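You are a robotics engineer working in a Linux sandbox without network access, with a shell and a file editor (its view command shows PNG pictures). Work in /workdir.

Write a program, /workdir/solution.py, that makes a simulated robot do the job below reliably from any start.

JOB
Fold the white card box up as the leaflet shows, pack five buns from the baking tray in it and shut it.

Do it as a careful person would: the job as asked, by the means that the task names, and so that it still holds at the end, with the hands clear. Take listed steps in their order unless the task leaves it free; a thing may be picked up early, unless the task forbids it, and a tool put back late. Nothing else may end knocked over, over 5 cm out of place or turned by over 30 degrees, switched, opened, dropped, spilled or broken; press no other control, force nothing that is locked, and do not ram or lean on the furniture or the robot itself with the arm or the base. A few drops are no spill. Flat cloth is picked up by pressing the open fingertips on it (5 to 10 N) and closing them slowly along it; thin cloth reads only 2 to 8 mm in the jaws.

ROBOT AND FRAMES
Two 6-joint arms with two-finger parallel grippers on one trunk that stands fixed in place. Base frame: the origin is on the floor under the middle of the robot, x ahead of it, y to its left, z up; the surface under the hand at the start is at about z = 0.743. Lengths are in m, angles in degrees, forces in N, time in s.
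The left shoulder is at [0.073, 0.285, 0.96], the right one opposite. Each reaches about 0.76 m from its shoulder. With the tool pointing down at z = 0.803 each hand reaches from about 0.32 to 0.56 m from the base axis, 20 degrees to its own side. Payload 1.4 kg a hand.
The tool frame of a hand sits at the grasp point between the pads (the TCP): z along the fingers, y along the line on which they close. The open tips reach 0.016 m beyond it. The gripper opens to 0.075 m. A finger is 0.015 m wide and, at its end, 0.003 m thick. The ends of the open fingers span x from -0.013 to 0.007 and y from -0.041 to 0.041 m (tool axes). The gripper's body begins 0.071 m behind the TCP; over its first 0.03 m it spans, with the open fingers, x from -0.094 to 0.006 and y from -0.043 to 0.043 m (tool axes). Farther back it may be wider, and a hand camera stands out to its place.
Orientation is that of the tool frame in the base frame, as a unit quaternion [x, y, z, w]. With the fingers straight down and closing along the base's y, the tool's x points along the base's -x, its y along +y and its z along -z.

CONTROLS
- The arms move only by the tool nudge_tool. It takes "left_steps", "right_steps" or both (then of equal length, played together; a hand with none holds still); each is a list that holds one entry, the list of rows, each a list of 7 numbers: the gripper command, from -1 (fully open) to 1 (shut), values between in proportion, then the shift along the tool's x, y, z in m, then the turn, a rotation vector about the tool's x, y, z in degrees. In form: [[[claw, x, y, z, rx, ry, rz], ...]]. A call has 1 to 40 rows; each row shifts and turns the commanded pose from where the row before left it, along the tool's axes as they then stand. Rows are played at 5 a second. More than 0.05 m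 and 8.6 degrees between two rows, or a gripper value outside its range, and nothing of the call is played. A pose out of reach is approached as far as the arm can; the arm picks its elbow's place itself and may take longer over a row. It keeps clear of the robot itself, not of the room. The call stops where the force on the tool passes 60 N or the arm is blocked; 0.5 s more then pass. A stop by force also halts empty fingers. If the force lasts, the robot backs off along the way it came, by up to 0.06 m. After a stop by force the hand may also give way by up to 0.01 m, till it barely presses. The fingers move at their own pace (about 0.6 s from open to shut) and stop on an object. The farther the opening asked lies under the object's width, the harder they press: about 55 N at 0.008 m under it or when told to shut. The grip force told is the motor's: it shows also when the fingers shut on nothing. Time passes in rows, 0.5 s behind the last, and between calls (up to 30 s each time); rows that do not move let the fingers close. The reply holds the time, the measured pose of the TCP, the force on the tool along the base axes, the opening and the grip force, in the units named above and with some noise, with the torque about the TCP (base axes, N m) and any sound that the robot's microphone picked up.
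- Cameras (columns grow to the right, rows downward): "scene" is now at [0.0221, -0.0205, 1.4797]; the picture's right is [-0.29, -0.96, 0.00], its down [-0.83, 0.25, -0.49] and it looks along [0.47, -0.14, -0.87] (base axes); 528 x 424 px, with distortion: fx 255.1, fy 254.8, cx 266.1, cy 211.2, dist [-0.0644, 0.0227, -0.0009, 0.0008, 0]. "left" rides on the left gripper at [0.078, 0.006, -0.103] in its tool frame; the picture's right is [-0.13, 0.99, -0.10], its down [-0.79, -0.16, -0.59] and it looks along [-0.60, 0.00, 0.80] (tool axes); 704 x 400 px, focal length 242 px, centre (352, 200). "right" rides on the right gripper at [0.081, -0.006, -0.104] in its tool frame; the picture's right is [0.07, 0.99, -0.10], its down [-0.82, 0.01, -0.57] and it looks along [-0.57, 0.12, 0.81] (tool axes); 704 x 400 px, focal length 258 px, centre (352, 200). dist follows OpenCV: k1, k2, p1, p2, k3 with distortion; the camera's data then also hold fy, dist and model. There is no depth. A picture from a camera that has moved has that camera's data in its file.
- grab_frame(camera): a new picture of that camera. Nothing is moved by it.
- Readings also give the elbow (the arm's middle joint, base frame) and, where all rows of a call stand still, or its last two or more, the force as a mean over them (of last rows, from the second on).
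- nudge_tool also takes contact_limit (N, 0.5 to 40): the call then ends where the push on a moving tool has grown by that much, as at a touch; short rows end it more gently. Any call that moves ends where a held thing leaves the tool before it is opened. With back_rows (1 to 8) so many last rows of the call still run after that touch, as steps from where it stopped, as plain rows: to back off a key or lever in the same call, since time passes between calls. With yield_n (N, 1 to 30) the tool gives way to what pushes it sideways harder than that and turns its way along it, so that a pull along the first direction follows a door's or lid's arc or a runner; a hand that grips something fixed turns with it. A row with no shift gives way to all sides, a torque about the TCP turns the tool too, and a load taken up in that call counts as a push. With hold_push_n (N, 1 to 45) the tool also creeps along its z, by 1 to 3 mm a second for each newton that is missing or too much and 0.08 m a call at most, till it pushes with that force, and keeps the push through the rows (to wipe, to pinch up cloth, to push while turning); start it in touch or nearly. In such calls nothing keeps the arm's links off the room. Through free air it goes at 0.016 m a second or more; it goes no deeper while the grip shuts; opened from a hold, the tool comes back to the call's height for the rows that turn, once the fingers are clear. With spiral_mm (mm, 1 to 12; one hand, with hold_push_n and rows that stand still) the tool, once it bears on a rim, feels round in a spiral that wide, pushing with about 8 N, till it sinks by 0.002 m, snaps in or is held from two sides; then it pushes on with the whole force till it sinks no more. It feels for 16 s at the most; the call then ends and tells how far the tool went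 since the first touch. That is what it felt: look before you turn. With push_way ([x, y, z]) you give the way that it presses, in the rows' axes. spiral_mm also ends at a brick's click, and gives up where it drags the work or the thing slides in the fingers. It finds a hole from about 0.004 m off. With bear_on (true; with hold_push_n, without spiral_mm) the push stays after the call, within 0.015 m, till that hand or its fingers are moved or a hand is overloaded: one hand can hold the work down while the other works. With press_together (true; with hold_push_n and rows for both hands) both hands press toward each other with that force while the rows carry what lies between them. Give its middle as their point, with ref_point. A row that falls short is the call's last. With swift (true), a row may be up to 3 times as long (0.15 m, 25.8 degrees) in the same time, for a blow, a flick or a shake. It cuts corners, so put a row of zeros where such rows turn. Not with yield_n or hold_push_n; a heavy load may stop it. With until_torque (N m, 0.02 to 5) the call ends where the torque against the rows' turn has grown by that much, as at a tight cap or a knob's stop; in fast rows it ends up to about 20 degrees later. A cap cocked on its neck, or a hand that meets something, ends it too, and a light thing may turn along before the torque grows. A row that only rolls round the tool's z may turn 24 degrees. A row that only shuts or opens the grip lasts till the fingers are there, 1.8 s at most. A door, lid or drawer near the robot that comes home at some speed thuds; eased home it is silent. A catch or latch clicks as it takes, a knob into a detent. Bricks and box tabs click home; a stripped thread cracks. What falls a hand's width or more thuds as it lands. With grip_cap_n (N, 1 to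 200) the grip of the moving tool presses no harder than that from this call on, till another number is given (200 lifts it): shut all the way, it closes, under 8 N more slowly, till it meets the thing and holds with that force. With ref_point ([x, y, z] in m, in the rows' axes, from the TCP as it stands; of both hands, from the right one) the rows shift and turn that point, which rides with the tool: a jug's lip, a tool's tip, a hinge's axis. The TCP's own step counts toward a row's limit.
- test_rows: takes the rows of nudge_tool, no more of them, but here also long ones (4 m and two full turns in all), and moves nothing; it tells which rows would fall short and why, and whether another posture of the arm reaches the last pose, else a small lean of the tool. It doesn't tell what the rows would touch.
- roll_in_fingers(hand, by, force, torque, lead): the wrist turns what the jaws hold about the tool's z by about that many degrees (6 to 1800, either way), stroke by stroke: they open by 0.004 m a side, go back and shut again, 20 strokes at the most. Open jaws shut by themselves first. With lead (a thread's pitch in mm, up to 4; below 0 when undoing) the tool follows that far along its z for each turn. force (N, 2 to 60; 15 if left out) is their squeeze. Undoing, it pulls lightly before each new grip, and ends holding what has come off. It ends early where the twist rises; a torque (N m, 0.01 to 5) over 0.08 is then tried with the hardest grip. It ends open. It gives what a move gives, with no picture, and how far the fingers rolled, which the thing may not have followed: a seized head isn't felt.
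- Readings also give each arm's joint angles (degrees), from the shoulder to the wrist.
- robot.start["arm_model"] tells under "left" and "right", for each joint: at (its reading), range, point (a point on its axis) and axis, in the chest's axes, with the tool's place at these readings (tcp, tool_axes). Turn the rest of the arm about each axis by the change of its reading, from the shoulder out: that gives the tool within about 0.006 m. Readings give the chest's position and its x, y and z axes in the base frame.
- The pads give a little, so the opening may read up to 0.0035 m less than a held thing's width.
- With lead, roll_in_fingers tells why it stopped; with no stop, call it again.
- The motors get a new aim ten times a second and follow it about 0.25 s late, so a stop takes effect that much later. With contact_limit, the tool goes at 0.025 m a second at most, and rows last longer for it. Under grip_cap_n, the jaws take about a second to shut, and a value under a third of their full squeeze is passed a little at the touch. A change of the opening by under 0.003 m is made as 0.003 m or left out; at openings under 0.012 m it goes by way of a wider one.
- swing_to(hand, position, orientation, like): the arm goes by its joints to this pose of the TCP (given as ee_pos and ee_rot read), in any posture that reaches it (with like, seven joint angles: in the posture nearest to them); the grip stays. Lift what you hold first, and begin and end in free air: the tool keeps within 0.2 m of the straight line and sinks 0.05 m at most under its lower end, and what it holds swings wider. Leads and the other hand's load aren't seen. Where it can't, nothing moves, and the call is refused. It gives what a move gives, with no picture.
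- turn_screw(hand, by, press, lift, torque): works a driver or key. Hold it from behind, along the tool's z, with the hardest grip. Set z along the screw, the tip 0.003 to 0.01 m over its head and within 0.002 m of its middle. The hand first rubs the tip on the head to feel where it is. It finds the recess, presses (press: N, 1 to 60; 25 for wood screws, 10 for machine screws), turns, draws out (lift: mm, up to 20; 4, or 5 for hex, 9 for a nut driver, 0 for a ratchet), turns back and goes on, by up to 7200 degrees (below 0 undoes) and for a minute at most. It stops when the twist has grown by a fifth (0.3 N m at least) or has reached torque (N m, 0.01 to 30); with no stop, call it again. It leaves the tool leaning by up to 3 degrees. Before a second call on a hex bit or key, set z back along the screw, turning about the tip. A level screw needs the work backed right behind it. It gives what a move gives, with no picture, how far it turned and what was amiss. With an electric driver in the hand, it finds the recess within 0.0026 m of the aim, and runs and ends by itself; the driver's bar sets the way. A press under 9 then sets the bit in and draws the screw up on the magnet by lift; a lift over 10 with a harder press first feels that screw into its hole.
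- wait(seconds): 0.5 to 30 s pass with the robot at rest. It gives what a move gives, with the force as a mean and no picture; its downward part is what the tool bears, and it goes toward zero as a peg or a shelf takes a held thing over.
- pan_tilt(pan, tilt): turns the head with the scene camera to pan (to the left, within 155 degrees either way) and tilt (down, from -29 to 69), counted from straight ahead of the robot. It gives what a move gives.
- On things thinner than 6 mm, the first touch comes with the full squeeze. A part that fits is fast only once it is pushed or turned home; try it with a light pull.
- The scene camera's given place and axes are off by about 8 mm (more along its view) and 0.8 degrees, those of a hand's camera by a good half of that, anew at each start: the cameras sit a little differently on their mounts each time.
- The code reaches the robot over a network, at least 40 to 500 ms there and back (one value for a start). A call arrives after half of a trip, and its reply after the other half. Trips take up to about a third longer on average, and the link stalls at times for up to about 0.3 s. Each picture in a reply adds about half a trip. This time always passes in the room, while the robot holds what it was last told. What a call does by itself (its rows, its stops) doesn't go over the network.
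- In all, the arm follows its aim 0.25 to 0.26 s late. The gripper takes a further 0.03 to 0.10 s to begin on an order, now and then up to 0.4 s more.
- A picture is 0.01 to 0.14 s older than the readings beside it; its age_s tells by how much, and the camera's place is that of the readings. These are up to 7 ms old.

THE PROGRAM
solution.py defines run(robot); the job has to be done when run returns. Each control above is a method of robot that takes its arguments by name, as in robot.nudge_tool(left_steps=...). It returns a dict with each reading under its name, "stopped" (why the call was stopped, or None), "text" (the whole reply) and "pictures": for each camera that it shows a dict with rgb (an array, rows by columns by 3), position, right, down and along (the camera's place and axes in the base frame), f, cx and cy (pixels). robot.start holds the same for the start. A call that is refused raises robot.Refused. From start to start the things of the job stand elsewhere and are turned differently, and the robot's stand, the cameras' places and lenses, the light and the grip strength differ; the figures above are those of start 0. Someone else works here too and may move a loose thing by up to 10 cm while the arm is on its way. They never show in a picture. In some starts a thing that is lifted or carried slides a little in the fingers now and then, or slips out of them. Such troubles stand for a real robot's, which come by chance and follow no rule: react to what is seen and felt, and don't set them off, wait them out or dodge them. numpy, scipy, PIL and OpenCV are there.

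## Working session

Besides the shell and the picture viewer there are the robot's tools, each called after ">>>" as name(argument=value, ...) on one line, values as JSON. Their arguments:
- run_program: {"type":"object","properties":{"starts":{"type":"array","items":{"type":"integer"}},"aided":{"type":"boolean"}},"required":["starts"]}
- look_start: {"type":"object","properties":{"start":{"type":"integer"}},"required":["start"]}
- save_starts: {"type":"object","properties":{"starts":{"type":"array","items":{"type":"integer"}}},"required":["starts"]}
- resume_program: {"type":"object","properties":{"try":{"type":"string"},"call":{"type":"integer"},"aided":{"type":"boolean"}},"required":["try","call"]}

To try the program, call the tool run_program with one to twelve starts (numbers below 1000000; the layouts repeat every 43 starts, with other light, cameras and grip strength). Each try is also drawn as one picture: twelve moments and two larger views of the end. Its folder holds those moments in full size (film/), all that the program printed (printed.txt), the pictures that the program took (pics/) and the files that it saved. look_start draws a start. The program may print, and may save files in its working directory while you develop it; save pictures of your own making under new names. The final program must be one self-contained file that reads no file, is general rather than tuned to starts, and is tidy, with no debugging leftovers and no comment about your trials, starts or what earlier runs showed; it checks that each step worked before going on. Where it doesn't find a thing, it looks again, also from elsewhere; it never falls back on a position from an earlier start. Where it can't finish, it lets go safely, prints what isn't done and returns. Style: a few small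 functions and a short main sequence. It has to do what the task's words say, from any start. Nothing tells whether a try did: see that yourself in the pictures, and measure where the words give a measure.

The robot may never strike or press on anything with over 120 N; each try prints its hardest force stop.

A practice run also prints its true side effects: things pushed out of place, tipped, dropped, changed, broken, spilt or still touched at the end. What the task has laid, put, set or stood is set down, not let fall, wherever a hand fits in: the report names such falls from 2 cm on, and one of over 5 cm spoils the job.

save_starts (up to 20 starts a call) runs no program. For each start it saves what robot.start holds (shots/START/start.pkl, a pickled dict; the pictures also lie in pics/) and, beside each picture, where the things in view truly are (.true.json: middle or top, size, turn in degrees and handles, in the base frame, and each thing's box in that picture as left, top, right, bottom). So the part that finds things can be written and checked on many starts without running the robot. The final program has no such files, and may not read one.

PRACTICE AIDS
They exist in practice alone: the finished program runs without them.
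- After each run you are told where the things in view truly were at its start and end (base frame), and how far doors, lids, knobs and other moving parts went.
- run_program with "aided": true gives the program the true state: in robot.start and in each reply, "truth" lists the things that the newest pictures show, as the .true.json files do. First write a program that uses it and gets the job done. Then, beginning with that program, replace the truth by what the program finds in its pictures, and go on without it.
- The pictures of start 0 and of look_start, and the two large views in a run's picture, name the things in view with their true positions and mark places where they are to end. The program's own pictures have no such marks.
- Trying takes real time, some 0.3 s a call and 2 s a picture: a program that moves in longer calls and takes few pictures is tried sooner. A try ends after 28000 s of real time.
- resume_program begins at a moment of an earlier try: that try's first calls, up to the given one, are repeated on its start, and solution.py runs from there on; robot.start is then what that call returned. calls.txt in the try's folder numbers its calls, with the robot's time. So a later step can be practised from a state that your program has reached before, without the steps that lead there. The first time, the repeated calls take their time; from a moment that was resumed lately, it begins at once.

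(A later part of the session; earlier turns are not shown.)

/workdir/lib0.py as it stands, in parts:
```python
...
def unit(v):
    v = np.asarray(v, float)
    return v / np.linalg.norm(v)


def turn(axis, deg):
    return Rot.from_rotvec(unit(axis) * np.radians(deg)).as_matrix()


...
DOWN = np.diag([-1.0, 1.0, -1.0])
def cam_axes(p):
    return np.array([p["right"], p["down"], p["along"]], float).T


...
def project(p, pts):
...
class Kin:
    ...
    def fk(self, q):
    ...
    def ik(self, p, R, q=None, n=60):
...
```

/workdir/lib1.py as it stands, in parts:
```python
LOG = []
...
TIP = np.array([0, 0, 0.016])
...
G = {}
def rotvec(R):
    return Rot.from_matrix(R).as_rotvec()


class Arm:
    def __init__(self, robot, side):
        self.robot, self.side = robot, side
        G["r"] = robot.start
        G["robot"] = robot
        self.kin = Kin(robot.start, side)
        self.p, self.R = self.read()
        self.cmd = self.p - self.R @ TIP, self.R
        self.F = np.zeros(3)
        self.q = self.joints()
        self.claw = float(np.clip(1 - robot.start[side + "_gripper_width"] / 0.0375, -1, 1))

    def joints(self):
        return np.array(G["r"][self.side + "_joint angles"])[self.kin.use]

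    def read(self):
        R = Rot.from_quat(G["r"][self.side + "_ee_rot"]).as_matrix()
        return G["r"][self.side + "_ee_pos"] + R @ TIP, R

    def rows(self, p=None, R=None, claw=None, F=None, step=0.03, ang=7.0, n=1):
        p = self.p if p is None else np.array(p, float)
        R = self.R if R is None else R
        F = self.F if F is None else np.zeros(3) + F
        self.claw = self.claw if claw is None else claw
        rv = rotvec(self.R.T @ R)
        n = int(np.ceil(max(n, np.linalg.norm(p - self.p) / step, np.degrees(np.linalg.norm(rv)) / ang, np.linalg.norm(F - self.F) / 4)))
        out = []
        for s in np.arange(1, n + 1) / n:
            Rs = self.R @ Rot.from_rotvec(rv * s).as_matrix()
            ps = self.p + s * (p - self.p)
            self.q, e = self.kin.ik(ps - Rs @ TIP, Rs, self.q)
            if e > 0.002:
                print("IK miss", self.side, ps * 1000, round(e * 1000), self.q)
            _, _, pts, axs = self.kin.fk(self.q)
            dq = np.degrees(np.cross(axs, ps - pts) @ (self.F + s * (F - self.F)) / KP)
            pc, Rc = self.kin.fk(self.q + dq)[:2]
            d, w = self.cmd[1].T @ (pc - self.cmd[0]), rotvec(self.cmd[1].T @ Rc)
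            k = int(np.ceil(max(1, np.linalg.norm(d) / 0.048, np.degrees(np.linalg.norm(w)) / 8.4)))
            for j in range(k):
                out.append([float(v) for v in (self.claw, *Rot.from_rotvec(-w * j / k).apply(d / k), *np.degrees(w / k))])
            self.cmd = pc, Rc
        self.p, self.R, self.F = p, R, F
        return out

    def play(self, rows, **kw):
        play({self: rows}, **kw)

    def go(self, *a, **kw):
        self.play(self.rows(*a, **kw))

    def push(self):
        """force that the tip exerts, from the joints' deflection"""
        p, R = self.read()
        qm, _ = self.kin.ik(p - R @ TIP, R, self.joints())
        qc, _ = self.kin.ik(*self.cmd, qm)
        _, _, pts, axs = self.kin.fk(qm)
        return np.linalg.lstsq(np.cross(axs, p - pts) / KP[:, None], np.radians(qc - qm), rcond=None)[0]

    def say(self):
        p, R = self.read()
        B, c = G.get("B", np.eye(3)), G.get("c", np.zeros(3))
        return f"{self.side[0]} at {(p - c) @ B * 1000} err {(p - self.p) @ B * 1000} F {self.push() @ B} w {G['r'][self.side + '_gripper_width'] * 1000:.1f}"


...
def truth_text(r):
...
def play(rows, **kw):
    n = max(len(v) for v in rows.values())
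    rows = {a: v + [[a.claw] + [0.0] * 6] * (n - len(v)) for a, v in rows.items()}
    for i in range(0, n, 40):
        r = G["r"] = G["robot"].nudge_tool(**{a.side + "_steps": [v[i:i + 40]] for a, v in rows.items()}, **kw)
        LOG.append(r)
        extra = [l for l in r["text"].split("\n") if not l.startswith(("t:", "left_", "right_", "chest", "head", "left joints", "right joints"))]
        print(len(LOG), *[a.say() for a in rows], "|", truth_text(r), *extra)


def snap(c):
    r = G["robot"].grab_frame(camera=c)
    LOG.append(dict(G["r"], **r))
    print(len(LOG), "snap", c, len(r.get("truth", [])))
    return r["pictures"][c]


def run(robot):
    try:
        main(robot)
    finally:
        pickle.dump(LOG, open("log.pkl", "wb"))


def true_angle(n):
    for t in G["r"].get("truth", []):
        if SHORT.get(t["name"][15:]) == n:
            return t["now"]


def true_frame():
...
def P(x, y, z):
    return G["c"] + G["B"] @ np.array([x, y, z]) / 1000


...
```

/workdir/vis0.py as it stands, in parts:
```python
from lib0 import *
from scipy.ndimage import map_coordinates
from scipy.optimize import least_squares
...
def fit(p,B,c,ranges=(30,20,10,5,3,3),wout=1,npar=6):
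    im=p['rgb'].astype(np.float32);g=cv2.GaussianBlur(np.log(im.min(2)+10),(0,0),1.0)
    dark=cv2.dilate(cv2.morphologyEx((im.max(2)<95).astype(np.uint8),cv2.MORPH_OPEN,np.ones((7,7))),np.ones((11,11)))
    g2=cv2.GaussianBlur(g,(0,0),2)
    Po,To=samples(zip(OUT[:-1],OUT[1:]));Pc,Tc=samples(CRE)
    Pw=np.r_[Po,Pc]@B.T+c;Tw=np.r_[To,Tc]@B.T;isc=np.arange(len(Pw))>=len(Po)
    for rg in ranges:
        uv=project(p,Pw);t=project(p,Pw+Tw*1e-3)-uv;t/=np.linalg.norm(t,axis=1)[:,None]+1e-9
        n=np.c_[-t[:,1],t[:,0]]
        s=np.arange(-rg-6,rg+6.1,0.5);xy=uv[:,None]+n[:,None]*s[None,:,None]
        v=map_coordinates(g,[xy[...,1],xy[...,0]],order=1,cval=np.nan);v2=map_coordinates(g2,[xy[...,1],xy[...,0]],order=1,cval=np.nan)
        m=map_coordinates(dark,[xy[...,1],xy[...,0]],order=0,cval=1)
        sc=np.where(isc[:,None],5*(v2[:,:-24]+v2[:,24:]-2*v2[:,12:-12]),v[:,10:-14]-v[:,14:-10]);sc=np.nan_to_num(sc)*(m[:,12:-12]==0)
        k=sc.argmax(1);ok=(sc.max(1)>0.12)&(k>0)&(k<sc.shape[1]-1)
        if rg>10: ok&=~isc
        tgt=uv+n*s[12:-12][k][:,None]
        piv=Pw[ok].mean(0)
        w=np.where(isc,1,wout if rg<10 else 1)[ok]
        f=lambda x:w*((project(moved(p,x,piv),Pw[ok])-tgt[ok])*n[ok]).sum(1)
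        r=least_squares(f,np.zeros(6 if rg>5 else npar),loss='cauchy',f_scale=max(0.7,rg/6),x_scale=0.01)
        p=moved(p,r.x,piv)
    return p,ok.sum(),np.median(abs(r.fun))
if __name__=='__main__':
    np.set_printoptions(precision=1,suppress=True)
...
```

View /workdir/v/a.png

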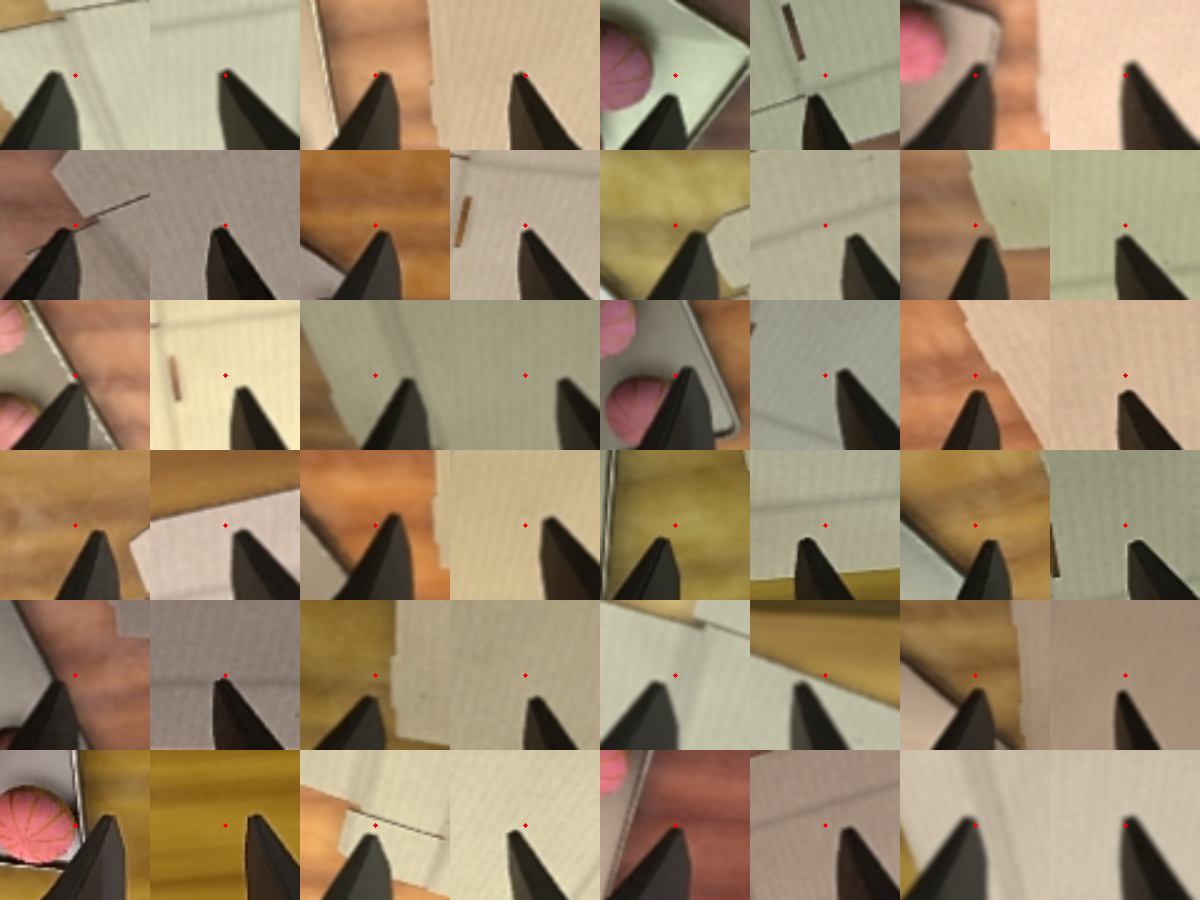

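```bash
cd /workdir && python3 - <<'E'
s=open('lib1.py').read()
s=s.replace('''        print(len(LOG), *[a.say() for a in rows], "|", truth_text(r), *extra)''','''        note(len(LOG), *[a.say() for a in rows], "|", truth_text(r), *extra)''')
s=s.replace('''    print(len(LOG), "snap", c, len(r.get("truth", [])))''','''    note(len(LOG), "snap", c, len(r.get("truth", [])))''')
s=s.replace('''def run(robot):''','''def note(*a):
    with open("notes.txt", "a") as f:
        print(*a, file=f)


def run(robot):''')
open('lib1.py','w').write(s)
E
cat > e4.py <<'E'


def trial(arm, *a, **kw):
    keep = dict(arm.__dict__)
    rows = arm.rows(*a, **kw)
    t = arm.robot.test_rows(**{arm.side + "_steps": [rows[:40]]})
    note({k: v for k, v in t.items() if k != "truth"})
    if "short by" in t["text"] or len(rows) > 40:
        arm.__dict__.update(keep)
        return False
    arm.play(rows + arm.rows(n=2))
    return True


def main(robot):
    L, R = Arm(robot, "left"), Arm(robot, "right")
    B, c = true_frame()
    rng = np.random.default_rng(1)
    for arm in (L, R):
        home = arm.p, arm.R
        sh = arm.kin.point[0]
        for k, roll in enumerate((0, 0, 40, 80, 80, 30, -10, -50, -90, -90, -40, 0)):
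            for _ in range(200):
                touch = k % 2
                p = P(rng.uniform(-100, 60), rng.uniform(-120, 200 if arm is L else 50), 45 if touch else rng.uniform(60, 140))
                head = np.degrees(np.arctan2(*(p - sh)[1::-1]))
                Rt = turn(Z, head) @ turn(Y, -rng.uniform(0, 35)) @ turn(X, rng.uniform(-20, 20)) @ turn(Z, roll) @ DOWN
                q, e = arm.kin.ik(p - Rt @ TIP, Rt, arm.q)
                if e < 0.001 and q[2] > 30 and abs(q[3]) < 84 and trial(arm, p, Rt, 1 if touch else -1, step=0.045, ang=8):
                    break
            snap(arm.side)
            if touch:
                arm.play(arm.rows(p - 0.04 * Z, step=0.015) + arm.rows(F=-5 * Z) + arm.rows(n=2))
                snap(arm.side)
                arm.go(p, F=0)
        if arm is L:
            arm.go([0.3, 0.5, 0.95], turn(Z, 40) @ DOWN)
E
cat lib0.py lib1.py e4.py > solution.py
```

```text
(no output)
```

>>> run_program(starts=[0,13,23], aided=true)

```text
start 0: the program ran to its end; ended at 120 s after 109 calls; force stops 0; side effects: none; picture: runs/009_start0/film.png
truly, at the start (base frame, m): white card box middle [0.449, 0.038, 0.744], turned -4.0 degrees; bun middle [0.418, -0.237, 0.759], turned -158.0 degrees; white card box inside top [0.449, 0.04, 0.746], turned -4.0 degrees; bun middle [0.327, -0.416, 0.759], turned 102.0 degrees; bun middle [0.479, -0.296, 0.759], turned 156.0 degrees; bun middle [0.349, -0.343, 0.759], turned -112.0 degrees; bun middle [0.258, -0.351, 0.759], turned -38.0 degrees; baking tray middle [0.371, -0.322, 0.748], turned 125.0 degrees; white card box left side middle [0.333, 0.045, 0.744], turned to 0.0 degrees (shut 90.0, open 0.0); white card box left front ear middle [0.326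, -0.077, 0.744], turned to -0.0 degrees (shut 90.0, open 0.0); white card box left back ear middle [0.341, 0.166, 0.744], turned to 0.0 degrees (shut 90.0, open 0.0); white card box front wall middle [0.442, -0.083, 0.744], turned to -0.0 degrees (shut 90.0, open 0.0); white card box wall top middle [0.44, -0.111, 0.744], turned to -0.0 degrees (shut 90.0, open 0.0); white card box inner wall middle [0.438, -0.138, 0.744], turned to 0.0 degrees (shut 90.0, open 0.0); white card box back wall middle [0.457, 0.159, 0.744], turned to -0.0 degrees (shut 90.0, open 0.0); white card box right side middle [0.565, 0.031, 0.744], turned to 0.0 degrees (shut 90.0, open 0.0)
truly, at the end (base frame, m): white card box middle [0.449, 0.038, 0.745], turned -4.0 degrees; bun middle [0.418, -0.237, 0.759], turned -158.0 degrees; white card box inside top [0.449, 0.04, 0.746], turned -4.0 degrees; white card box front wall middle [0.442, -0.083, 0.744], turned to 0.0 degrees (shut 90.0, open 0.0); white card box wall top middle [0.44, -0.111, 0.744], turned to 0.0 degrees (shut 90.0, open 0.0); white card box inner wall middle [0.438, -0.138, 0.745], turned to 0.0 degrees (shut 90.0, open 0.0); white card box right front ear middle [0.557, -0.091, 0.745], turned to 0.0 degrees (shut 90.0, open 0.0); white card box left front ear middle [0.326, -0.077, 0.745], turned to 0.0 degrees (shut 90.0, open 0.0); white card box right side middle [0.565, 0.031, 0.745], turned to 0.0 degrees (shut 90.0, open 0.0); white card box left side middle [0.333, 0.046, 0.745], turned to 0.0 degrees (shut 90.0, open 0.0); white card box back wall middle [0.457, 0.159, 0.745], turned to -0.0 degrees (shut 90.0, open 0.0); white card box right back ear middle [0.572, 0.152, 0.745], turned to 0.0 degrees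 (shut 90.0, open 0.0); white card box left back ear middle [0.341, 0.166, 0.745], turned to 0.0 degrees (shut 90.0, open 0.0); baking tray middle [0.371, -0.322, 0.748], turned 125.0 degrees; white card box lid flap middle [0.471, 0.386, 0.745], turned to 0.0 degrees (shut 90.0, open 0.0); white card box left lid wing middle [0.358, 0.285, 0.745], turned to 0.0 degrees (shut 90.0, open 0.0)
truly, parts that move: white card box left side turns from 90 (shut) to 0 (open) degrees: 0 at the start, 0 to 0 on the way, 0 at the end; white card box left front ear turns from 90 (shut) to 0 (open) degrees: -0 at the start, -0 to -0 on the way, 0 at the end; white card box left back ear turns from 90 (shut) to 0 (open) degrees: 0 at the start, 0 to 0 on the way, 0 at the end; white card box front wall turns from 90 (shut) to 0 (open) degrees: -0 at the start, -0 to -0 on the way, 0 at the end; white card box wall top turns from 90 (shut) to 0 (open) degrees: -0 at the start, -0 to -0 on the way, 0 at the end; white card box inner wall turns from 90 (shut) to 0 (open) degrees: 0 at the start, 0 to 0 on the way, 0 at the end; white card box back wall turns from 90 (shut) to 0 (open) degrees: -0 at the start, -0 to -0 on the way, -0 at the end; white card box right side turns from 90 (shut) to 0 (open) degrees: 0 at the start, 0 to 0 on the way, 0 at the end

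start 13: the program ran to its end; ended at 100 s after 109 calls; force stops 0; side effects: none; picture: runs/009_start13/film.png
truly, at the start (base frame, m): white card box middle [0.37, 0.163, 0.739], turned -11.0 degrees; bun middle [0.341, -0.181, 0.756], turned 89.0 degrees; white card box inside top [0.37, 0.165, 0.741], turned -11.0 degrees; bun middle [0.499, -0.116, 0.756], turned -33.0 degrees; bun middle [0.341, -0.257, 0.756], turned -26.0 degrees; bun middle [0.419, -0.216, 0.756], turned -32.0 degrees; bun middle [0.504, -0.203, 0.756], turned 133.0 degrees; white card box left front ear middle [0.232, 0.065, 0.739], turned to -0.0 degrees (shut 90.0, open 0.0); white card box wall top middle [0.341, 0.017, 0.739], turned to -0.0 degrees (shut 90.0, open 0.0); white card box front wall middle [0.346, 0.044, 0.739], turned to -0.0 degrees (shut 90.0, open 0.0); white card box inner wall middle [0.336, -0.01, 0.739], turned to 0.0 degrees (shut 90.0, open 0.0); baking tray middle [0.42, -0.19, 0.743], turned 107.0 degrees; white card box left side middle [0.256, 0.185, 0.739], turned to 0.0 degrees (shut 90.0, open 0.0); white card box right front ear middle [0.46, 0.021, 0.739], turned to -0.0 degrees (shut 90.0, open 0.0); white card box right side middle [0.484, 0.141, 0.739], turned to 0.0 degrees (shut 90.0, open 0.0); white card box left back ear middle [0.279, 0.304, 0.739], turned to 0.0 degrees (shut 90.0, open 0.0)
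truly, at the end (base frame, m): white card box middle [0.366, 0.162, 0.739], turned -11.0 degrees; white card box inside top [0.367, 0.164, 0.741], turned -11.0 degrees; bun middle [0.499, -0.116, 0.756], turned -33.0 degrees; white card box front wall middle [0.343, 0.043, 0.739], turned to 0.0 degrees (shut 90.0, open 0.0); white card box wall top middle [0.338, 0.016, 0.739], turned to 0.0 degrees (shut 90.0, open 0.0); white card box inner wall middle [0.333, -0.011, 0.739], turned to -0.0 degrees (shut 90.0, open 0.0); white card box right front ear middle [0.457, 0.02, 0.739], turned to 0.0 degrees (shut 90.0, open 0.0); white card box left front ear middle [0.229, 0.064, 0.739], turned to 0.0 degrees (shut 90.0, open 0.0); white card box right side middle [0.48, 0.14, 0.739], turned to 0.0 degrees (shut 90.0, open 0.0); white card box left side middle [0.252, 0.184, 0.739], turned to 0.0 degrees (shut 90.0, open 0.0); white card box back wall middle [0.389, 0.281, 0.739], turned to -0.0 degrees (shut 90.0, open 0.0); white card box left lid wing middle [0.308, 0.418, 0.739], turned to 0.0 degrees (shut 90.0, open 0.0); white card box right back ear middle [0.503, 0.258, 0.739], turned to 0.0 degrees (shut 90.0, open 0.0); baking tray middle [0.42, -0.19, 0.743], turned 107.0 degrees; white card box lid flap middle [0.433, 0.504, 0.739], turned to 0.0 degrees (shut 90.0, open 0.0); white card box left back ear middle [0.275, 0.303, 0.739], turned to 0.0 degrees (shut 90.0, open 0.0)
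truly, parts that move: white card box left front ear turns from 90 (shut) to 0 (open) degrees: -0 at the start, -0 to -0 on the way, 0 at the end; white card box wall top turns from 90 (shut) to 0 (open) degrees: -0 at the start, -0 to -0 on the way, 0 at the end; white card box front wall turns from 90 (shut) to 0 (open) degrees: -0 at the start, -0 to -0 on the way, 0 at the end; white card box inner wall turns from 90 (shut) to 0 (open) degrees: 0 at the start, 0 to 0 on the way, -0 at the end; white card box left side turns from 90 (shut) to 0 (open) degrees: 0 at the start, 0 to 0 on the way, 0 at the end; white card box right front ear turns from 90 (shut) to 0 (open) degrees: -0 at the start, -0 to -0 on the way, 0 at the end; white card box right side turns from 90 (shut) to 0 (open) degrees: 0 at the start, 0 to 0 on the way, 0 at the end; white card box left back ear turns from 90 (shut) to 0 (open) degrees: 0 at the start, 0 to 0 on the way, 0 at the end

start 23: the program ran to its end; ended at 118 s after 109 calls; force stops 0; side effects: none; picture: runs/009_start23/film.png
truly, at the start (base frame, m): white card box middle [0.41, 0.1, 0.749], turned 1.0 degrees; bun middle [0.345, -0.256, 0.765], turned -56.0 degrees; white card box inside top [0.41, 0.102, 0.751], turned 1.0 degrees; bun middle [0.512, -0.175, 0.765], turned 113.0 degrees; bun middle [0.336, -0.174, 0.765], turned -2.0 degrees; bun middle [0.427, -0.219, 0.765], turned 45.0 degrees; bun middle [0.527, -0.252, 0.765], turned 89.0 degrees; white card box left side middle [0.294, 0.099, 0.749], turned to 0.0 degrees (shut 90.0, open 0.0); white card box left front ear middle [0.295, -0.023, 0.749], turned to -0.0 degrees (shut 90.0, open 0.0); baking tray middle [0.438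, -0.225, 0.753], turned -89.0 degrees; white card box front wall middle [0.411, -0.021, 0.749], turned to -0.0 degrees (shut 90.0, open 0.0); white card box wall top middle [0.411, -0.049, 0.749], turned to -0.0 degrees (shut 90.0, open 0.0); white card box left back ear middle [0.293, 0.22, 0.749], turned to 0.0 degrees (shut 90.0, open 0.0); white card box inner wall middle [0.412, -0.076, 0.749], turned to 0.0 degrees (shut 90.0, open 0.0); white card box back wall middle [0.409, 0.222, 0.749], turned to -0.0 degrees (shut 90.0, open 0.0); white card box right side middle [0.526, 0.101, 0.749], turned to 0.0 degrees (shut 90.0, open 0.0)
truly, at the end (base frame, m): white card box middle [0.408, 0.099, 0.749], turned 1.0 degrees; bun middle [0.345, -0.256, 0.765], turned -56.0 degrees; white card box inside top [0.408, 0.101, 0.751], turned 1.0 degrees; bun middle [0.512, -0.175, 0.765], turned 113.0 degrees; bun middle [0.336, -0.174, 0.765], turned -2.0 degrees; white card box front wall middle [0.409, -0.022, 0.749], turned to 0.0 degrees (shut 90.0, open 0.0); white card box wall top middle [0.409, -0.05, 0.749], turned to 0.0 degrees (shut 90.0, open 0.0); white card box inner wall middle [0.41, -0.077, 0.749], turned to 0.0 degrees (shut 90.0, open 0.0); white card box right front ear middle [0.525, -0.022, 0.749], turned to 0.0 degrees (shut 90.0, open 0.0); white card box left front ear middle [0.293, -0.024, 0.749], turned to 0.0 degrees (shut 90.0, open 0.0); white card box right side middle [0.524, 0.101, 0.749], turned to 0.0 degrees (shut 90.0, open 0.0); white card box left side middle [0.292, 0.098, 0.749], turned to 0.0 degrees (shut 90.0, open 0.0); white card box back wall middle [0.407, 0.221, 0.749], turned to -0.0 degrees (shut 90.0, open 0.0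); baking tray middle [0.438, -0.225, 0.753], turned -89.0 degrees; white card box lid flap middle [0.404, 0.448, 0.749], turned to 0.0 degrees (shut 90.0, open 0.0); white card box right back ear middle [0.523, 0.221, 0.749], turned to 0.0 degrees (shut 90.0, open 0.0)
truly, parts that move: white card box left side turns from 90 (shut) to 0 (open) degrees: 0 at the start, 0 to 0 on the way, 0 at the end; white card box left front ear turns from 90 (shut) to 0 (open) degrees: -0 at the start, -0 to -0 on the way, 0 at the end; white card box front wall turns from 90 (shut) to 0 (open) degrees: -0 at the start, -0 to -0 on the way, 0 at the end; white card box wall top turns from 90 (shut) to 0 (open) degrees: -0 at the start, -0 to -0 on the way, 0 at the end; white card box left back ear turns from 90 (shut) to 0 (open) degrees: 0 at the start, 0 to 0 on the way, 0 at the end; white card box inner wall turns from 90 (shut) to 0 (open) degrees: 0 at the start, 0 to 0 on the way, 0 at the end; white card box back wall turns from 90 (shut) to 0 (open) degrees: -0 at the start, -0 to -0 on the way, -0 at the end; white card box right side turns from 90 (shut) to 0 (open) degrees: 0 at the start, 0 to 0 on the way, 0 at the end
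```

```bash
cd /workdir; head -8 runs/009_start0/notes.txt; grep -h "short" runs/009*/notes.txt | head -3
```

```text
{'stopped': None, 'text': 'every row is in reach', 'every row is in reach': '', 'pictures': {}}
1 l at [-17.  186.4  73.9] err [1.1 2.2 2.4] F [ 0.9 -0.7 -1.7] w 74.9 | box [449, 38, 744] -4
2 snap left 16
{'stopped': None, 'text': 'every row is in reach', 'every row is in reach': '', 'pictures': {}}
3 l at [-33.  144.9  44.9] err [-0.7  0.1 -0.1] F [-0.2  0.   0.1] w 0.0 | box [449, 38, 744] -4
4 snap left 16
5 l at [-33.7 146.2   3.5] err [-1.5  1.4 -1.5] F [ 0.   0.  -4.4] w 0.0 | box [449, 38, 745] -4
6 snap left 16
```

```bash
cd /workdir && python3 - <<'E'
s=open('vis0.py').read()
s=s.replace("tgt=uv+n*s[12:-12][k][:,None]","""kk=np.clip(k,1,sc.shape[1]-2);i=np.arange(len(k));a,b,d=sc[i,kk-1],sc[i,kk],sc[i,kk+1]
        tgt=uv+n*(s[12:-12][k]+np.clip(0.25*(a-d)/(a-2*b+d-1e-9),-.5,.5))[:,None]""")
s=s.replace("np.log(im.min(2)+10)","im.min(2)/np.percentile(im.min(2),80)").replace("    return p,ok.sum(),np.median(abs(r.fun))","    p['info']=r.jac.T@r.jac;p['piv']=piv\n    return p,ok.sum(),np.median(abs(r.fun))")
s=s.replace("if __name__",'''def tips(p,c,R):
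    P=np.array([[0.007,-0.039,0.016],[0.007,0.039,0.016]])@R.T+c
    uv=project(p,P);back=project(p,P+R@[-0.003,0,-0.01]);out=[]
    for a,b in zip(uv,back):
        d=unit(a-b);S=4
        im=cv2.resize(cv2.getRectSubPix(p['rgb'].max(2),(71,71),tuple(a)),None,fx=S,fy=S,interpolation=cv2.INTER_CUBIC)
        lo=np.percentile(im,8);hi=np.percentile(im,55)
        n,lab,st,_=cv2.connectedComponentsWithStats(cv2.morphologyEx((im<(lo+hi)/2).astype(np.uint8),cv2.MORPH_OPEN,cv2.getStructuringElement(cv2.MORPH_ELLIPSE,(15,15))))
        k=np.bincount(lab[-1][lab[-1]>0]).argmax()
        v,u=np.nonzero(lab==k);q=(np.c_[u,v]+0.5)/S-0.5-35+a;h=q@d
        top=q[h>h.max()-2].mean(0);out.append(top+d*(h.max()-top@d))
    f=lambda x:(project(dict(p,position=p['position']+R@x),P)-out).ravel()
    r=least_squares(f,np.zeros(3),x_scale=0.01)
    return r.x,r.fun
def half(p): return dict(p,cx=p['cx']-0.5,cy=p['cy']-0.5,position=np.array(p['position']))
if __name__''')
open('vis0.py','w').write(s)
E
cat > cal1.py <<'E'
from vis0 import *
np.set_printoptions(precision=1,suppress=True,linewidth=150)
xs=[]
for i in range(46):
    s=pickle.load(open(f'shots/{i}/start.pkl','rb'))
    x,f=tips(half(s['pictures']['left']),np.array(s['left_ee_pos']),Rot.from_quat(s['left_ee_rot']).as_matrix());xs.append(np.r_[x*1000,abs(f).max()])
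print('tips mean',np.median(xs,0),'sd',np.std(xs,0))
exec(open('lib1.py').read())
data={}
for st in (0,13,23):
    log=pickle.load(open(f'runs/009_start{st}/log.pkl','rb'))
    for r in log:
        for side,p in r['pictures'].items():
            G['r']=r;B,c=true_frame();p0=half(p)
            pos,R=np.array(r[side+'_ee_pos']),Rot.from_quat(r[side+'_ee_rot']).as_matrix()
            p1,n,e=fit(p0,B,c+0.003*Z)
            t=tips(p0,pos,R)[0] if r[side+'_gripper_width']>0.07 else None
            data.setdefault((st,side),[]).append(dict(q=np.array(r[side+'_joint angles'])[[0,1,3,4,5,6]],pos=pos,R=R,cp0=p0['position'],cR0=cam_axes(p0),cp=p1['position'],cR=cam_axes(p1),n=n,e=e,t=t,z=c[2]+0.003,info=p1['info'],piv=p1['piv']))
pickle.dump(data,open('cal.pkl','wb'))
for k,v in data.items():
    t=np.array([d['t'] for d in v if d['t'] is not None]);print(k,np.median(t,0)*1000,t.std(0)*1000);t=np.median(t,0)
    if k[0]==23: continue
    for d in v:
        E=d['cR']@d['cR0'].T
        tip=d['pos']+d['R']@TIP
        tt=d['cp']+E@(tip-d['cp0']-d['R']@t)
        low=min((tt+E@d['R']@[x,y,0])[2] for x in(-.006,.007) for y in (-.003,.003))
        print(d['q'].round(),d['n'],round(d['e'],2),'rot',np.degrees(rotvec(E)),'tip',(tt-tip)*1000,'h',round((low-d['z'])*1000,1))
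E
python3 cal1.py
```

```text
tips mean [ 1.2 -0.6  0.9  0.3] sd [7.8 3.7 9.4 3.4]
(0, 'left') [-4.2  1.1  5.8] [0.2 0.1 0.5]
[  7.  16. 127.   4.  81.  -4.] 308 0.31 rot [ 2.1 -1.1 -1.9] tip [ 1.  -0.9  1.4] h 68.3
[ 18.  30. 108.  28.  92.   1.] 294 0.31 rot [ 1.3 -0.8 -2.3] tip [ 1.9 -1.   1.1] h 41.0
[ 18.  36. 110.  20.  92.   1.] 229 0.28 rot [ 1.3 -0.8 -2.4] tip [ 2.4 -2.1  2.7] h 0.3
[ 26.  15. 115.  39. 102.  42.] 372 0.37 rot [ 1.  -0.7 -2.7] tip [ 1.7 -0.3  2.1] h 97.6
[27. 38. 95. 42. 86. 72.] 252 0.26 rot [ 0.7 -1.6 -2.8] tip [ 0.1  0.2 -0.2] h 40.5
[27. 43. 97. 35. 86. 72.] 226 0.25 rot [ 0.4 -1.5 -2.7] tip [ 0.4 -0.5 -0.7] h -0.4
[36. 32. 88. 51. 88. 74.] 337 0.29 rot [ 0.8 -1.8 -2.6] tip [-0.   1.  -2.7] h 110.3
[  7.  36. 100.  19.  91.  28.] 195 0.26 rot [ 1.5 -0.6 -2.4] tip [-1.1  0.5  1.1] h 41.0
[  7.  41. 102.  12.  91.  28.] 99 0.41 rot [ 3.2 -5.1  2.9] tip [ 32.3  -8.7 -13.1] h -16.1
[ 40.  37.  75.  51.  73. -15.] 161 0.17 rot [ 1.5 -2.4 -1.8] tip [ 1.3 -5.4 -0.9] h 131.7
[ 31.  35. 106.  21. 111. -37.] 188 0.36 rot [ 1.5 -0.5 -2.3] tip [ 0.7 -6.   3.9] h 45.4
[ 31.  41. 108.  14. 110. -37.] 133 0.21 rot [ 1.5  0.  -2.4] tip [-0.2 -4.5  6. ] h 2.3
[ 44.  25. 104.  50.  96. -80.] 206 0.32 rot [ 1.4 -1.5 -2.6] tip [ 0.5 -8.3  1.7] h 91.8
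[ 35.  48.  81.  45. 105. -79.] 229 0.28 rot [ 1.6 -0.9 -2.7] tip [-0.5 -8.5  3.6] h 44.4
[ 35.  53.  82.  39. 104. -79.] 133 0.19 rot [ 1.3 -1.1 -2.7] tip [1.8 1.9 3.2] h 0.6
[ 38.  44.  70.  64. 103. -31.] 249 0.32 rot [ 1.7 -0.3 -2.2] tip [ 2.3 -6.7  2.8] h 115.9
[ 23.  46.  80.  48. 103.   5.] 252 0.39 rot [ 1.   0.  -2.6] tip [ 1.8 -3.7  2.5] h 44.9
[ 23.  51.  83.  41. 102.   5.] 160 0.25 rot [ 0.9  0.2 -2.9] tip [ 2.2 -3.3  2.3] h 0.5
(0, 'right') [-0.5 -1.   1.6] [0.3 0.1 0.4]
[ 29.  13. 115.  24.  71.  -8.] 381 0.23 rot [-0.9  2.7 -1.7] tip [-1.  -5.2 -5.4] h 116.9
[34. 58. 58. 63. 84. -3.] 320 0.27 rot [-1.5  1.9 -2.1] tip [ 1.8 -6.3 -0.8] h 39.0
[34. 62. 62. 56. 84. -2.] 292 0.32 rot [-1.5  2.1 -2. ] tip [ 1.  -6.8 -0.5] h -0.4
[ 39.  39.  92.  27.  72. -43.] 214 0.49 rot [-0.7  2.7 -1.9] tip [ -2.4 -44.9  -6. ] h 45.6
[ 50.  57.  67.  35. 103. -72.] 254 0.26 rot [-1.5  2.2 -1.6] tip [  1.9 -13.8  -8.1] h 31.7
[ 50.  61.  68.  30. 103. -72.] 198 0.18 rot [-1.6  1.7 -1.6] tip [  2.9 -16.3  -6.5] h 0.3
[ 32.  50.  53.  74.  77. -80.] 340 0.32 rot [-1.4  2.5 -1.9] tip [-1.6 -9.8 -1.3] h 122.0
[ 42.  40.  92.  38.  82. -30.] 170 0.14 rot [-1.7  2.3 -2. ] tip [  0.3 -11.7  -3.1] h 35.7
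[ 42.  43.  95.  31.  82. -30.] 154 0.13 rot [-1.5  2.3 -1.9] tip [  1.3 -11.8  -2.7] h 0.1
[43. 41. 84. 45. 93. 10.] 306 0.28 rot [-1.6  2.  -2. ] tip [ 2.1 -8.6 -3.3] h 52.0
[40. 44. 87. 37. 80. 42.] 352 0.31 rot [-1.8  2.3 -1.8] tip [ 2.9 -9.4 -4.2] h 35.4
[39. 48. 90. 31. 80. 42.] 296 0.34 rot [-1.6  2.5 -1.8] tip [  2.6 -10.5  -2.4] h -0.4
[26. 34. 88. 38. 74. 79.] 247 0.3 rot [-1.3  2.2 -1.8] tip [-0.8 -7.  -5.9] h 113.5
[29. 51. 78. 49. 69. 76.] 254 0.35 rot [-1.6  2.2 -2. ] tip [ 3.1 -9.8 -3.3] h 35.9
[29. 56. 79. 44. 70. 76.] 200 0.42 rot [-1.3  2.4 -2.2] tip [ 3.8 -9.8 -2. ] h -1.4
[31. 40. 88. 45. 78. 32.] 390 0.25 rot [-1.4  2.3 -2.1] tip [ 1.9 -7.9 -2.5] h 55.7
[32. 47. 79. 41. 93.  1.] 313 0.33 rot [-0.9  2.3 -1.9] tip [ 0.1 -7.2 -2.9] h 38.6
[32. 51. 81. 35. 93.  1.] 259 0.34 rot [-1.   2.3 -1.9] tip [ 0.8 -7.4 -1.3] h 0.0
(13, 'left') [-1.3 -5.5  0.1] [3.3 0.9 1.7]
[-13.   6. 142.  -0.  80.  -4.] 276 0.26 rot [-1.7  1.4 -0.7] tip [ 0.3 -2.4 -1.6] h 63.1
[ -1.  17. 129.  19.  92.   1.] 298 0.31 rot [-1.6  1.4 -0.2] tip [-0.1 -0.6 -0.6] h 40.4
[ -1.  24. 131.  10.  92.   1.] 246 0.25 rot [-1.5  1.4 -0.1] tip [ 0.8 -0.8  0. ] h 0.3
[  2.  -4. 137.  36. 102.  42.] 294 0.29 rot [-1.7  1.2 -0.5] tip [-0.7  0.3 -0.6] h 98.0
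[ 10.  17. 132.  28.  85.  69.] 219 0.2 rot [-1.1  1.  -0.1] tip [-1.1  3.3 -0.1] h 40.8
[ 10.  25. 134.  18.  86.  68.] 180 0.2 rot [-1.2  1.1 -0.2] tip [-0.4  1.9  0.8] h -0.2
[ 24.   2. 128.  40.  88.  70.] 245 0.26 rot [-0.4  1.   0.2] tip [-1.8  5.9 -3. ] h 113.2
[ -8.  26. 118.  10.  91.  28.] 182 0.23 rot [-1.9  1.3 -0.9] tip [-1.7 -1.  -0.8] h 37.9
[ -8.  33. 120.   2.  90.  28.] 144 0.28 rot [-1.9  1.2 -0.8] tip [-1.2 -1.2  0.2] h 0.6
[ 30.   5. 121.  39.  72. -18.] 173 0.17 rot [0.6 1.1 0.2] tip [-1.7  2.5 -4.1] h 126.4
[ 17.  22. 129.  13. 111. -34.] 200 0.38 rot [-0.3  2.9 -0.3] tip [ 0.1 -0.  -1.5] h 39.8
[ 18.  30. 130.   4. 111. -34.] 95 0.35 rot [ -5.9   5.6 -10.6] tip [-22.9  31.7  21.1] h 22.5
[ 32.   2. 135.  43.  96. -75.] 206 0.19 rot [0.2 1.3 0.4] tip [-2.5  1.6 -3.5] h 90.1
[ 26.  31. 114.  30. 105. -76.] 239 0.28 rot [-0.   1.7 -0. ] tip [-1.8  1.2 -2.1] h 38.8
[ 26.  37. 115.  22. 105. -76.] 184 0.23 rot [0.2 1.6 0.1] tip [-0.3  2.6 -1.5] h 0.5
[ 28.  19. 109.  49. 104. -28.] 287 0.41 rot [0.1 1.8 0.2] tip [-1.2  1.7 -1.8] h 112.6
[  8.  31. 108.  36. 103.   6.] 241 0.23 rot [-1.5  1.9 -0.6] tip [-1.  -0.9  0.9] h 44.0
[  8.  37. 110.  28. 102.   6.] 126 0.29 rot [  7.1 -27.2  53.6] tip [ -34.5 -123.4  -60.9] h -64.2
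(13, 'right') [ 2.4  0.9 -1.6] [0.2 0.1 0.3]
[ 52.  22. 105.  25.  72.  -6.] 357 0.18 rot [-0.9 -1.6  1. ] tip [ 0.7 -2.9 -5. ] h 116.3
[53. 72. 33. 75. 84. -2.] 233 0.18 rot [-0.6 -0.9  1. ] tip [ 3.9 -1.3 -6.4] h 35.6
[54. 73. 38. 68. 84. -2.] 235 0.26 rot [-0.5 -0.8  1. ] tip [ 4.1 -2.8 -5.3] h 0.0
[ 56.  49.  74.  34.  72. -43.] 324 0.3 rot [-0.9 -1.2  1.3] tip [ 1.9 -4.6 -6.1] h 46.6
[ 62.  69.  44.  45. 103. -72.] 304 0.38 rot [-1.6 -0.5  1.5] tip [ 2.2 -4.3 -8.2] h 33.3
[ 62.  72.  47.  40. 103. -72.] 262 0.48 rot [-1.6 -0.8  1.8] tip [ 3.5 -6.1 -5.9] h 0.5
[ 50.  56.  44.  78.  77. -80.] 318 0.38 rot [-0.2 -0.2  1.4] tip [ 0.   1.8 -6.8] h 113.9
[ 61.  52.  70.  47.  82. -31.] 239 0.27 rot [-0.8 -1.   1.4] tip [ 2.8 -4.5 -7.1] h 36.9
[ 61.  55.  72.  41.  82. -30.] 204 0.25 rot [-0.8 -1.   1.1] tip [ 4.3 -3.  -6.2] h 0.1
[62. 56. 59. 56. 93. 10.] 220 0.27 rot [-1.  -0.7  1.5] tip [ 3.5 -4.4 -7.3] h 51.2
[57. 60. 57. 51. 79. 43.] 309 0.36 rot [-1.  -1.2  1.5] tip [ 2.5 -5.5 -8.9] h 31.9
[57. 64. 59. 46. 79. 43.] 267 0.39 rot [-0.7 -1.   1.5] tip [ 3.2 -5.7 -6.9] h -0.4
[43. 42. 78. 41. 74. 80.] 264 0.27 rot [-1.  -1.5  1.8] tip [-0.4 -3.5 -7.4] h 113.6
[48. 64. 53. 60. 69. 78.] 243 0.51 rot [-0.  -1.1  1.6] tip [ 3.3 -7.6 -8. ] h 34.4
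[48. 68. 54. 55. 70. 78.] 207 0.43 rot [ 0.3 -0.9  1.6] tip [ 3.6 -7.8 -5.9] h -1.2
[52. 51. 70. 52. 78. 32.] 299 0.34 rot [-0.8 -1.1  1.1] tip [ 4.3 -2.9 -7.1] h 53.2
[52. 51. 74. 43. 93.  1.] 260 0.28 rot [-1.1 -0.7  1.6] tip [ 1.3 -1.3 -4.7] h 31.5
[52. 54. 76. 37. 93.  1.] 239 0.3 rot [-0.9 -0.8  1.6] tip [ 2.3 -1.8 -3.1] h 0.4
(23, 'left') [-2.8 -0.2  2.4] [0.2 0.1 0.4]
(23, 'right') [-4.1  2.  10.1] [0.2 0.1 0.4]
```

```bash
cd /workdir && cat > cal2.py <<'E'
from vis0 import *
exec(open('lib1.py').read())
data=pickle.load(open('cal.pkl','rb'))
for (st,side),v in data.items():
    k=Kin(pickle.load(open(f'shots/{st}/start.pkl','rb')),side)
    t=np.median([d['t'] for d in v if d['t'] is not None],0)
    D=[];qp=k.at
    for d in v:
        E=d['cR']@d['cR0'].T;tip=d['pos']+d['R']@TIP
        e=np.r_[d['cp']+E@(tip-d['cp0']-d['R']@t)-tip,rotvec(E)]
        _,_,pts,axs=k.fk(d['q']);J=np.r_[np.cross(axs,tip-pts).T,axs.T]
        ms=[((pts[1]+pts[2])/2,1.5,1),((pts[2]+pts[3])/2,1.0,2),(pts[4],0.5,3),(pts[5],0.4,4),((pts[5]*2+tip)/3,0.6,5)]
        tau=np.array([sum(np.cross(axs[j],p-pts[j])@(-9.8*m*Z) for p,m,l in ms if l>=j) for j in range(6)])
        sg=np.tanh((d['q']-qp)/1.5);
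        if abs(d['q']-qp)[5]>3 or not D: last=sg
        else: last=np.where(abs(d['q']-qp)>1,sg,last)
        qp=d['q']
        if abs(e[:3]).max()<0.02 and d['n']>140: D.append((e,J,tau,last,d['q']))
    W=np.r_[[1000]*3,[57.3*3]*3]
    out=[]
    qm=np.mean([d[4] for d in D],0)
    for name,feat in (('const',lambda J,tau,sg,q:np.eye(6)),('off',lambda J,tau,sg,q:J),('off+c',lambda J,tau,sg,q:np.c_[J,np.eye(6)]),('+sag',lambda J,tau,sg,q:np.c_[J,np.eye(6),J@tau]),('+bl',lambda J,tau,sg,q:np.c_[J,np.eye(6),J@tau,(J*sg)[:,[0,4]]]),('+lin',lambda J,tau,sg,q:np.c_[J,np.eye(6),J@tau,J*np.radians(q-qm)]),('+tau5',lambda J,tau,sg,q:np.c_[J,np.eye(6),J@tau,(J*np.tanh(tau*20))[:,3:]])):
        A=np.vstack([feat(*d[1:])*W[:,None] for d in D]);b=np.concatenate([d[0]*W for d in D])
        x=np.linalg.solve(A.T@A+np.eye(A.shape[1])*100,A.T@b);r=(b-A@x).reshape(-1,6)
        out.append(f"{name} {r[:,:3].std(0)} {r[:,3:].std()/3:.2f}")
    print(st,side[0],' | '.join(out))
E
python3 cal2.py
```

```text
0 l const [1.  3.1 1.8] 0.50 | off [1.3 2.1 0.9] 0.37 | off+c [1.3 1.9 0.9] 0.35 | +sag [1.3 1.9 0.9] 0.35 | +bl [1.1 1.8 1. ] 0.34 | +lin [1.1 1.6 0.8] 0.33 | +tau5 [1.2 1.5 0.8] 0.36
0 r const [1.5 2.8 2.1] 0.22 | off [1.5 2.3 1.3] 0.19 | off+c [1.2 1.7 1. ] 0.17 | +sag [0.9 1.7 1. ] 0.18 | +bl [0.9 1.6 0.9] 0.18 | +lin [0.8 1.5 0.9] 0.19 | +tau5 [0.9 1.7 1. ] 0.18
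13 l const [0.9 2.  1.4] 0.60 | off [0.9 2.1 2.1] 0.46 | off+c [0.9 1.5 1.5] 0.42 | +sag [0.8 1.5 1.5] 0.42 | +bl [0.8 1.4 1.5] 0.41 | +lin [0.8 1.3 1.3] 0.36 | +tau5 [0.8 1.3 1.5] 0.42
13 r const [1.4 2.3 1.3] 0.36 | off [1.7 2.1 1.3] 0.28 | off+c [1.6 2.  1.2] 0.24 | +sag [1.4 2.  1.2] 0.24 | +bl [1.3 1.8 1.2] 0.25 | +lin [1.4 1.7 0.9] 0.23 | +tau5 [1.4 2.  1.2] 0.24
23 l const [1.8 1.9 2.2] 0.72 | off [1.3 1.7 1.1] 0.36 | off+c [1.3 1.7 0.9] 0.36 | +sag [1.3 1.7 0.9] 0.36 | +bl [1.3 1.6 1. ] 0.34 | +lin [1.1 1.5 0.8] 0.30 | +tau5 [1.2 1.3 0.9] 0.33
23 r const [1.4 1.8 1.7] 0.27 | off [1.4 2.  1.3] 0.27 | off+c [1.1 1.8 1.2] 0.21 | +sag [0.9 1.8 1.2] 0.21 | +bl [0.8 1.6 1.1] 0.22 | +lin [0.8 1.5 1. ] 0.23 | +tau5 [0.9 1.8 1.1] 0.21
```

```bash
cd /workdir && python3 - <<'E'
s=open('lib1.py').read()
s=s.replace('''        self.p, self.R = self.read()
        self.cmd = self.p - self.R @ TIP, self.R
''','''        self.off = np.zeros(6)
        self.cam = np.zeros(3)
        self.p, self.R = self.read()
        self.cmd = self.raw()
''')
s=s.replace('''    def read(self):
        R = Rot.from_quat(G["r"][self.side + "_ee_rot"]).as_matrix()
        return G["r"][self.side + "_ee_pos"] + R @ TIP, R
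''','''    def raw(self):
        return np.array(G["r"][self.side + "_ee_pos"]), Rot.from_quat(G["r"][self.side + "_ee_rot"]).as_matrix()

    def fine(self):
        return self.kin.ik(*self.raw(), self.joints())[0]

    def read(self):
        p, R = self.kin.fk(self.fine() + self.off)[:2]
        return p + R @ TIP, R
''')
s=s.replace("self.kin.fk(self.q + dq)","self.kin.fk(self.q - self.off + dq)")
s=s.replace("qm, _ = self.kin.ik(p - R @ TIP, R, self.joints())","qm = self.fine()")
s=s.replace('''        LOG.append(r)
''','''        LOG.append(dict(r, state=state()))
''').replace('LOG.append(dict(G["r"], **r))','LOG.append(dict(G["r"], **r, state=state()))')
s=s.replace('''        G["robot"] = robot
''','''        G["robot"] = robot
        G[side] = self
        if RESUME:
            self.kin = Kin(RESUME["start"], side)
            self.__dict__.update(RESUME[side])
            G["B"], G["c"] = RESUME["box"]
            return
''')
s=s.replace("G = {}\n","G = {}\nRESUME = None\n")
s+='''

def state():
    out = {k: {n: v for n, v in G[k].__dict__.items() if n not in ("robot", "kin")} for k in ("left", "right")}
    out["box"] = G.get("B"), G.get("c")
    out["start"] = RESUME["start"] if RESUME else {k: G["robot"].start[k] for k in ("arm_model", "chest axes", "chest position")}
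    return out


def hand_picture(arm):
    """picture with the camera's place corrected"""
    p = half(snap(arm.side))
    c, R = arm.raw()
    if not arm.cam.any():
        arm.cam = tips(p, c, R)[0]
    t, T = arm.read()
    p["position"] = t + T @ ((p["position"] - c) @ R + arm.cam - TIP)
    p["right"], p["down"], p["along"] = (T @ R.T @ cam_axes(p)).T
    return p


def seen_tip(arm):
    p = hand_picture(arm)
    q, n, e = fit(p, G["B"], G["c"] + 0.003 * Z)
    E = cam_axes(q) @ cam_axes(p).T
    t, T = arm.read()
    t2 = q["position"] + E @ (t - p["position"])
    note("fit", n, round(e, 2), (t2 - t) * 1000, np.degrees(rotvec(E)))
    return t2, E @ T


def facing(arm, p, lean=0, roll=0, bank=0):
    head = np.degrees(np.arctan2(*(p - arm.kin.point[0])[1::-1]))
    return turn(Z, head) @ turn(Y, -lean) @ turn(X, bank) @ turn(Z, roll) @ DOWN


def calibrate(arm, poses):
    obs = []
    for p, R in poses:
        arm.go(p, R, -1, step=0.045, ang=8)
        obs.append((arm.fine(), *seen_tip(arm)))
    def res(off):
        out = [off / 2]
        for q, t, T in obs:
            p, R = arm.kin.fk(q + off)[:2]
            out += [(p + R @ TIP - t) / 0.002, np.degrees(rotvec(R @ T.T)) / 0.35]
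        return np.concatenate(out)
    r = least_squares(res, arm.off)
    arm.q = arm.q + r.x - arm.off
    arm.off = r.x
    p, arm.R = arm.kin.fk(arm.q)[:2]
    arm.p = p + arm.R @ TIP
    note("off", arm.off, r.cost)


def claw(w):
    return float(np.clip(1 - w / 37.5, -1, 1))
'''
open('lib1.py','w').write(s)
v=open('vis0.py').read()
open('vis1.py','w').write(v[v.index('from scipy'):v.index('if __name__')])
E
cat > mk.py <<'E'
import sys,pickle,base64
src=''.join(open(f).read() for f in ('lib0.py','vis1.py','lib1.py',sys.argv[1]))
if len(sys.argv)>2:
    st=pickle.load(open(f'runs/{sys.argv[2]}/log.pkl','rb'))[int(sys.argv[3])-1]['state']
    src+='\nimport base64\nRESUME=pickle.loads(base64.b64decode(%r))\n'%base64.b64encode(pickle.dumps(st))
open('solution.py','w').write(src)
compile(src,'s','exec')
E
cat > e5.py <<'E'


def main(robot):
    L, R = Arm(robot, "left"), Arm(robot, "right")
    B, c = true_frame()
    Rl = lambda lean: G["B"] @ turn(Y, -lean) @ turn(Z, -90) @ DOWN
    y = 50
    calibrate(L, [(P(-30, 60, 80), facing(L, c, 10)), (P(-110, y + 40, 80), Rl(0))])
    ph = P(55, -55, 3)
    lean = 35
    calibrate(R, [(P(0, -100, 80), facing(R, ph, 15)), (ph + 0.05 * Z, facing(R, ph, lean))])
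    # B: one hand
    def about(finger, w, x, z, lean, F, **kw):
        Rt = Rl(lean)
        return L.rows(P(x, y, z) - Rt @ [0, finger * w / 2000, 0], Rt, claw(w), F=G["B"] @ F, **kw)
    L.play(about(1, 66, -79, 20, 2, [0, 0, 0]) + L.rows(n=2))
    t, _ = seen_tip(L)
    G["c"] = G["c"] + L.read()[0] - t
    L.play(about(1, 66, -79, 3, 2, [0, 0, 0], step=0.008) + L.rows(F=-10 * Z))
    L.play(about(1, 60, -82, 3, 2, [0, 0, -10], n=3))
    L.play(about(1, 57, -84, 3, 6, [0, 0, -10], n=3))
    L.play(about(1, 57, -84, 3, 15, [0, 0, -10], n=3))
    L.play(about(1, 54, -86, 3, 30, [0, 0, -10], n=3))
    snap("left")
    L.play(L.rows(F=0, claw=-1, n=3) + L.rows(L.p + 0.03 * Z))
    print("B", truth_text(G["r"]))
    true_frame()
    ph = P(55, -55, 3)
    R.play(R.rows(ph + 0.004 * Z, step=0.015) + R.rows(F=-18 * Z))
    def arc(a, r, f, lean, w=75):
        u = np.array([-np.cos(np.radians(a)), 0, np.sin(np.radians(a))])
        x, _, z = np.array([-91.5, 0, 0]) + r * u
        return about(-1, w, x, z, lean, -f * u, step=0.008)
    for lean, f in ((20, 4), (30, 7), (10, 7)):
        if true_angle("Ls") > 12:
            L.play(about(-1, 75, -150, 30, 30, [0, 0, 0]) + about(-1, 75, -150, 2, 30, [0, 0, 0]) + arc(5, 42, 0, 30))
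            break
        L.play(about(-1, 75, -146, 15, lean, [0, 0, 0]) + L.rows(n=2))
        t, _ = seen_tip(L)
        G["c"] = G["c"] + L.read()[0] - t
        L.play(about(-1, 75, -146, 0, lean, [0, 0, -1], step=0.005))
        L.play(about(-1, 75, -141, 0, lean, [2, 0, -1.5], n=4))
        L.play(about(-1, 75, -141, 0, lean, [f, 0, -1], n=3))
        L.play(arc(5, 50, f, lean) + arc(10, 50, f, lean))
        L.play(arc(25, 50, f, lean))
        print("A", lean, f, truth_text(G["r"]))
        true_frame()
        if true_angle("Ls") > 12:
            break
    else:
        return
    L.play(arc(40, 42, 0, 30) + arc(60, 35, 0, 25))
    L.play(arc(75, 30, 0, 15, 50) + arc(90, 28, 0, 0, 30))
    def grip(a, w, n=1):
        u = np.array([-np.cos(np.radians(a)), 0, np.sin(np.radians(a))])
        return L.rows(P(*(np.array([-91.5, y, 1.5]) + 25 * u)), Rl(90 - a), claw(w), F=0, n=n)
    L.play(grip(90, 75, 4))
    R.go(ph + 0.06 * Z - 0.08 * Y, F=0)
    for a in (90, 105, 120):
        L.play(grip(90, 0, 5) + grip(a, 0), grip_cap_n=20)
        print(a, truth_text(G["r"]), end=" -> ")
        L.play(grip(a, 75, 4) + grip(90, 75))
        print(truth_text(G["r"]))
        true_frame()
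    snap("left")
    L.go(n=25)
    L.go(P(-91, y, 90))
E
python3 mk.py e5.py
```

```text
(no output)
```

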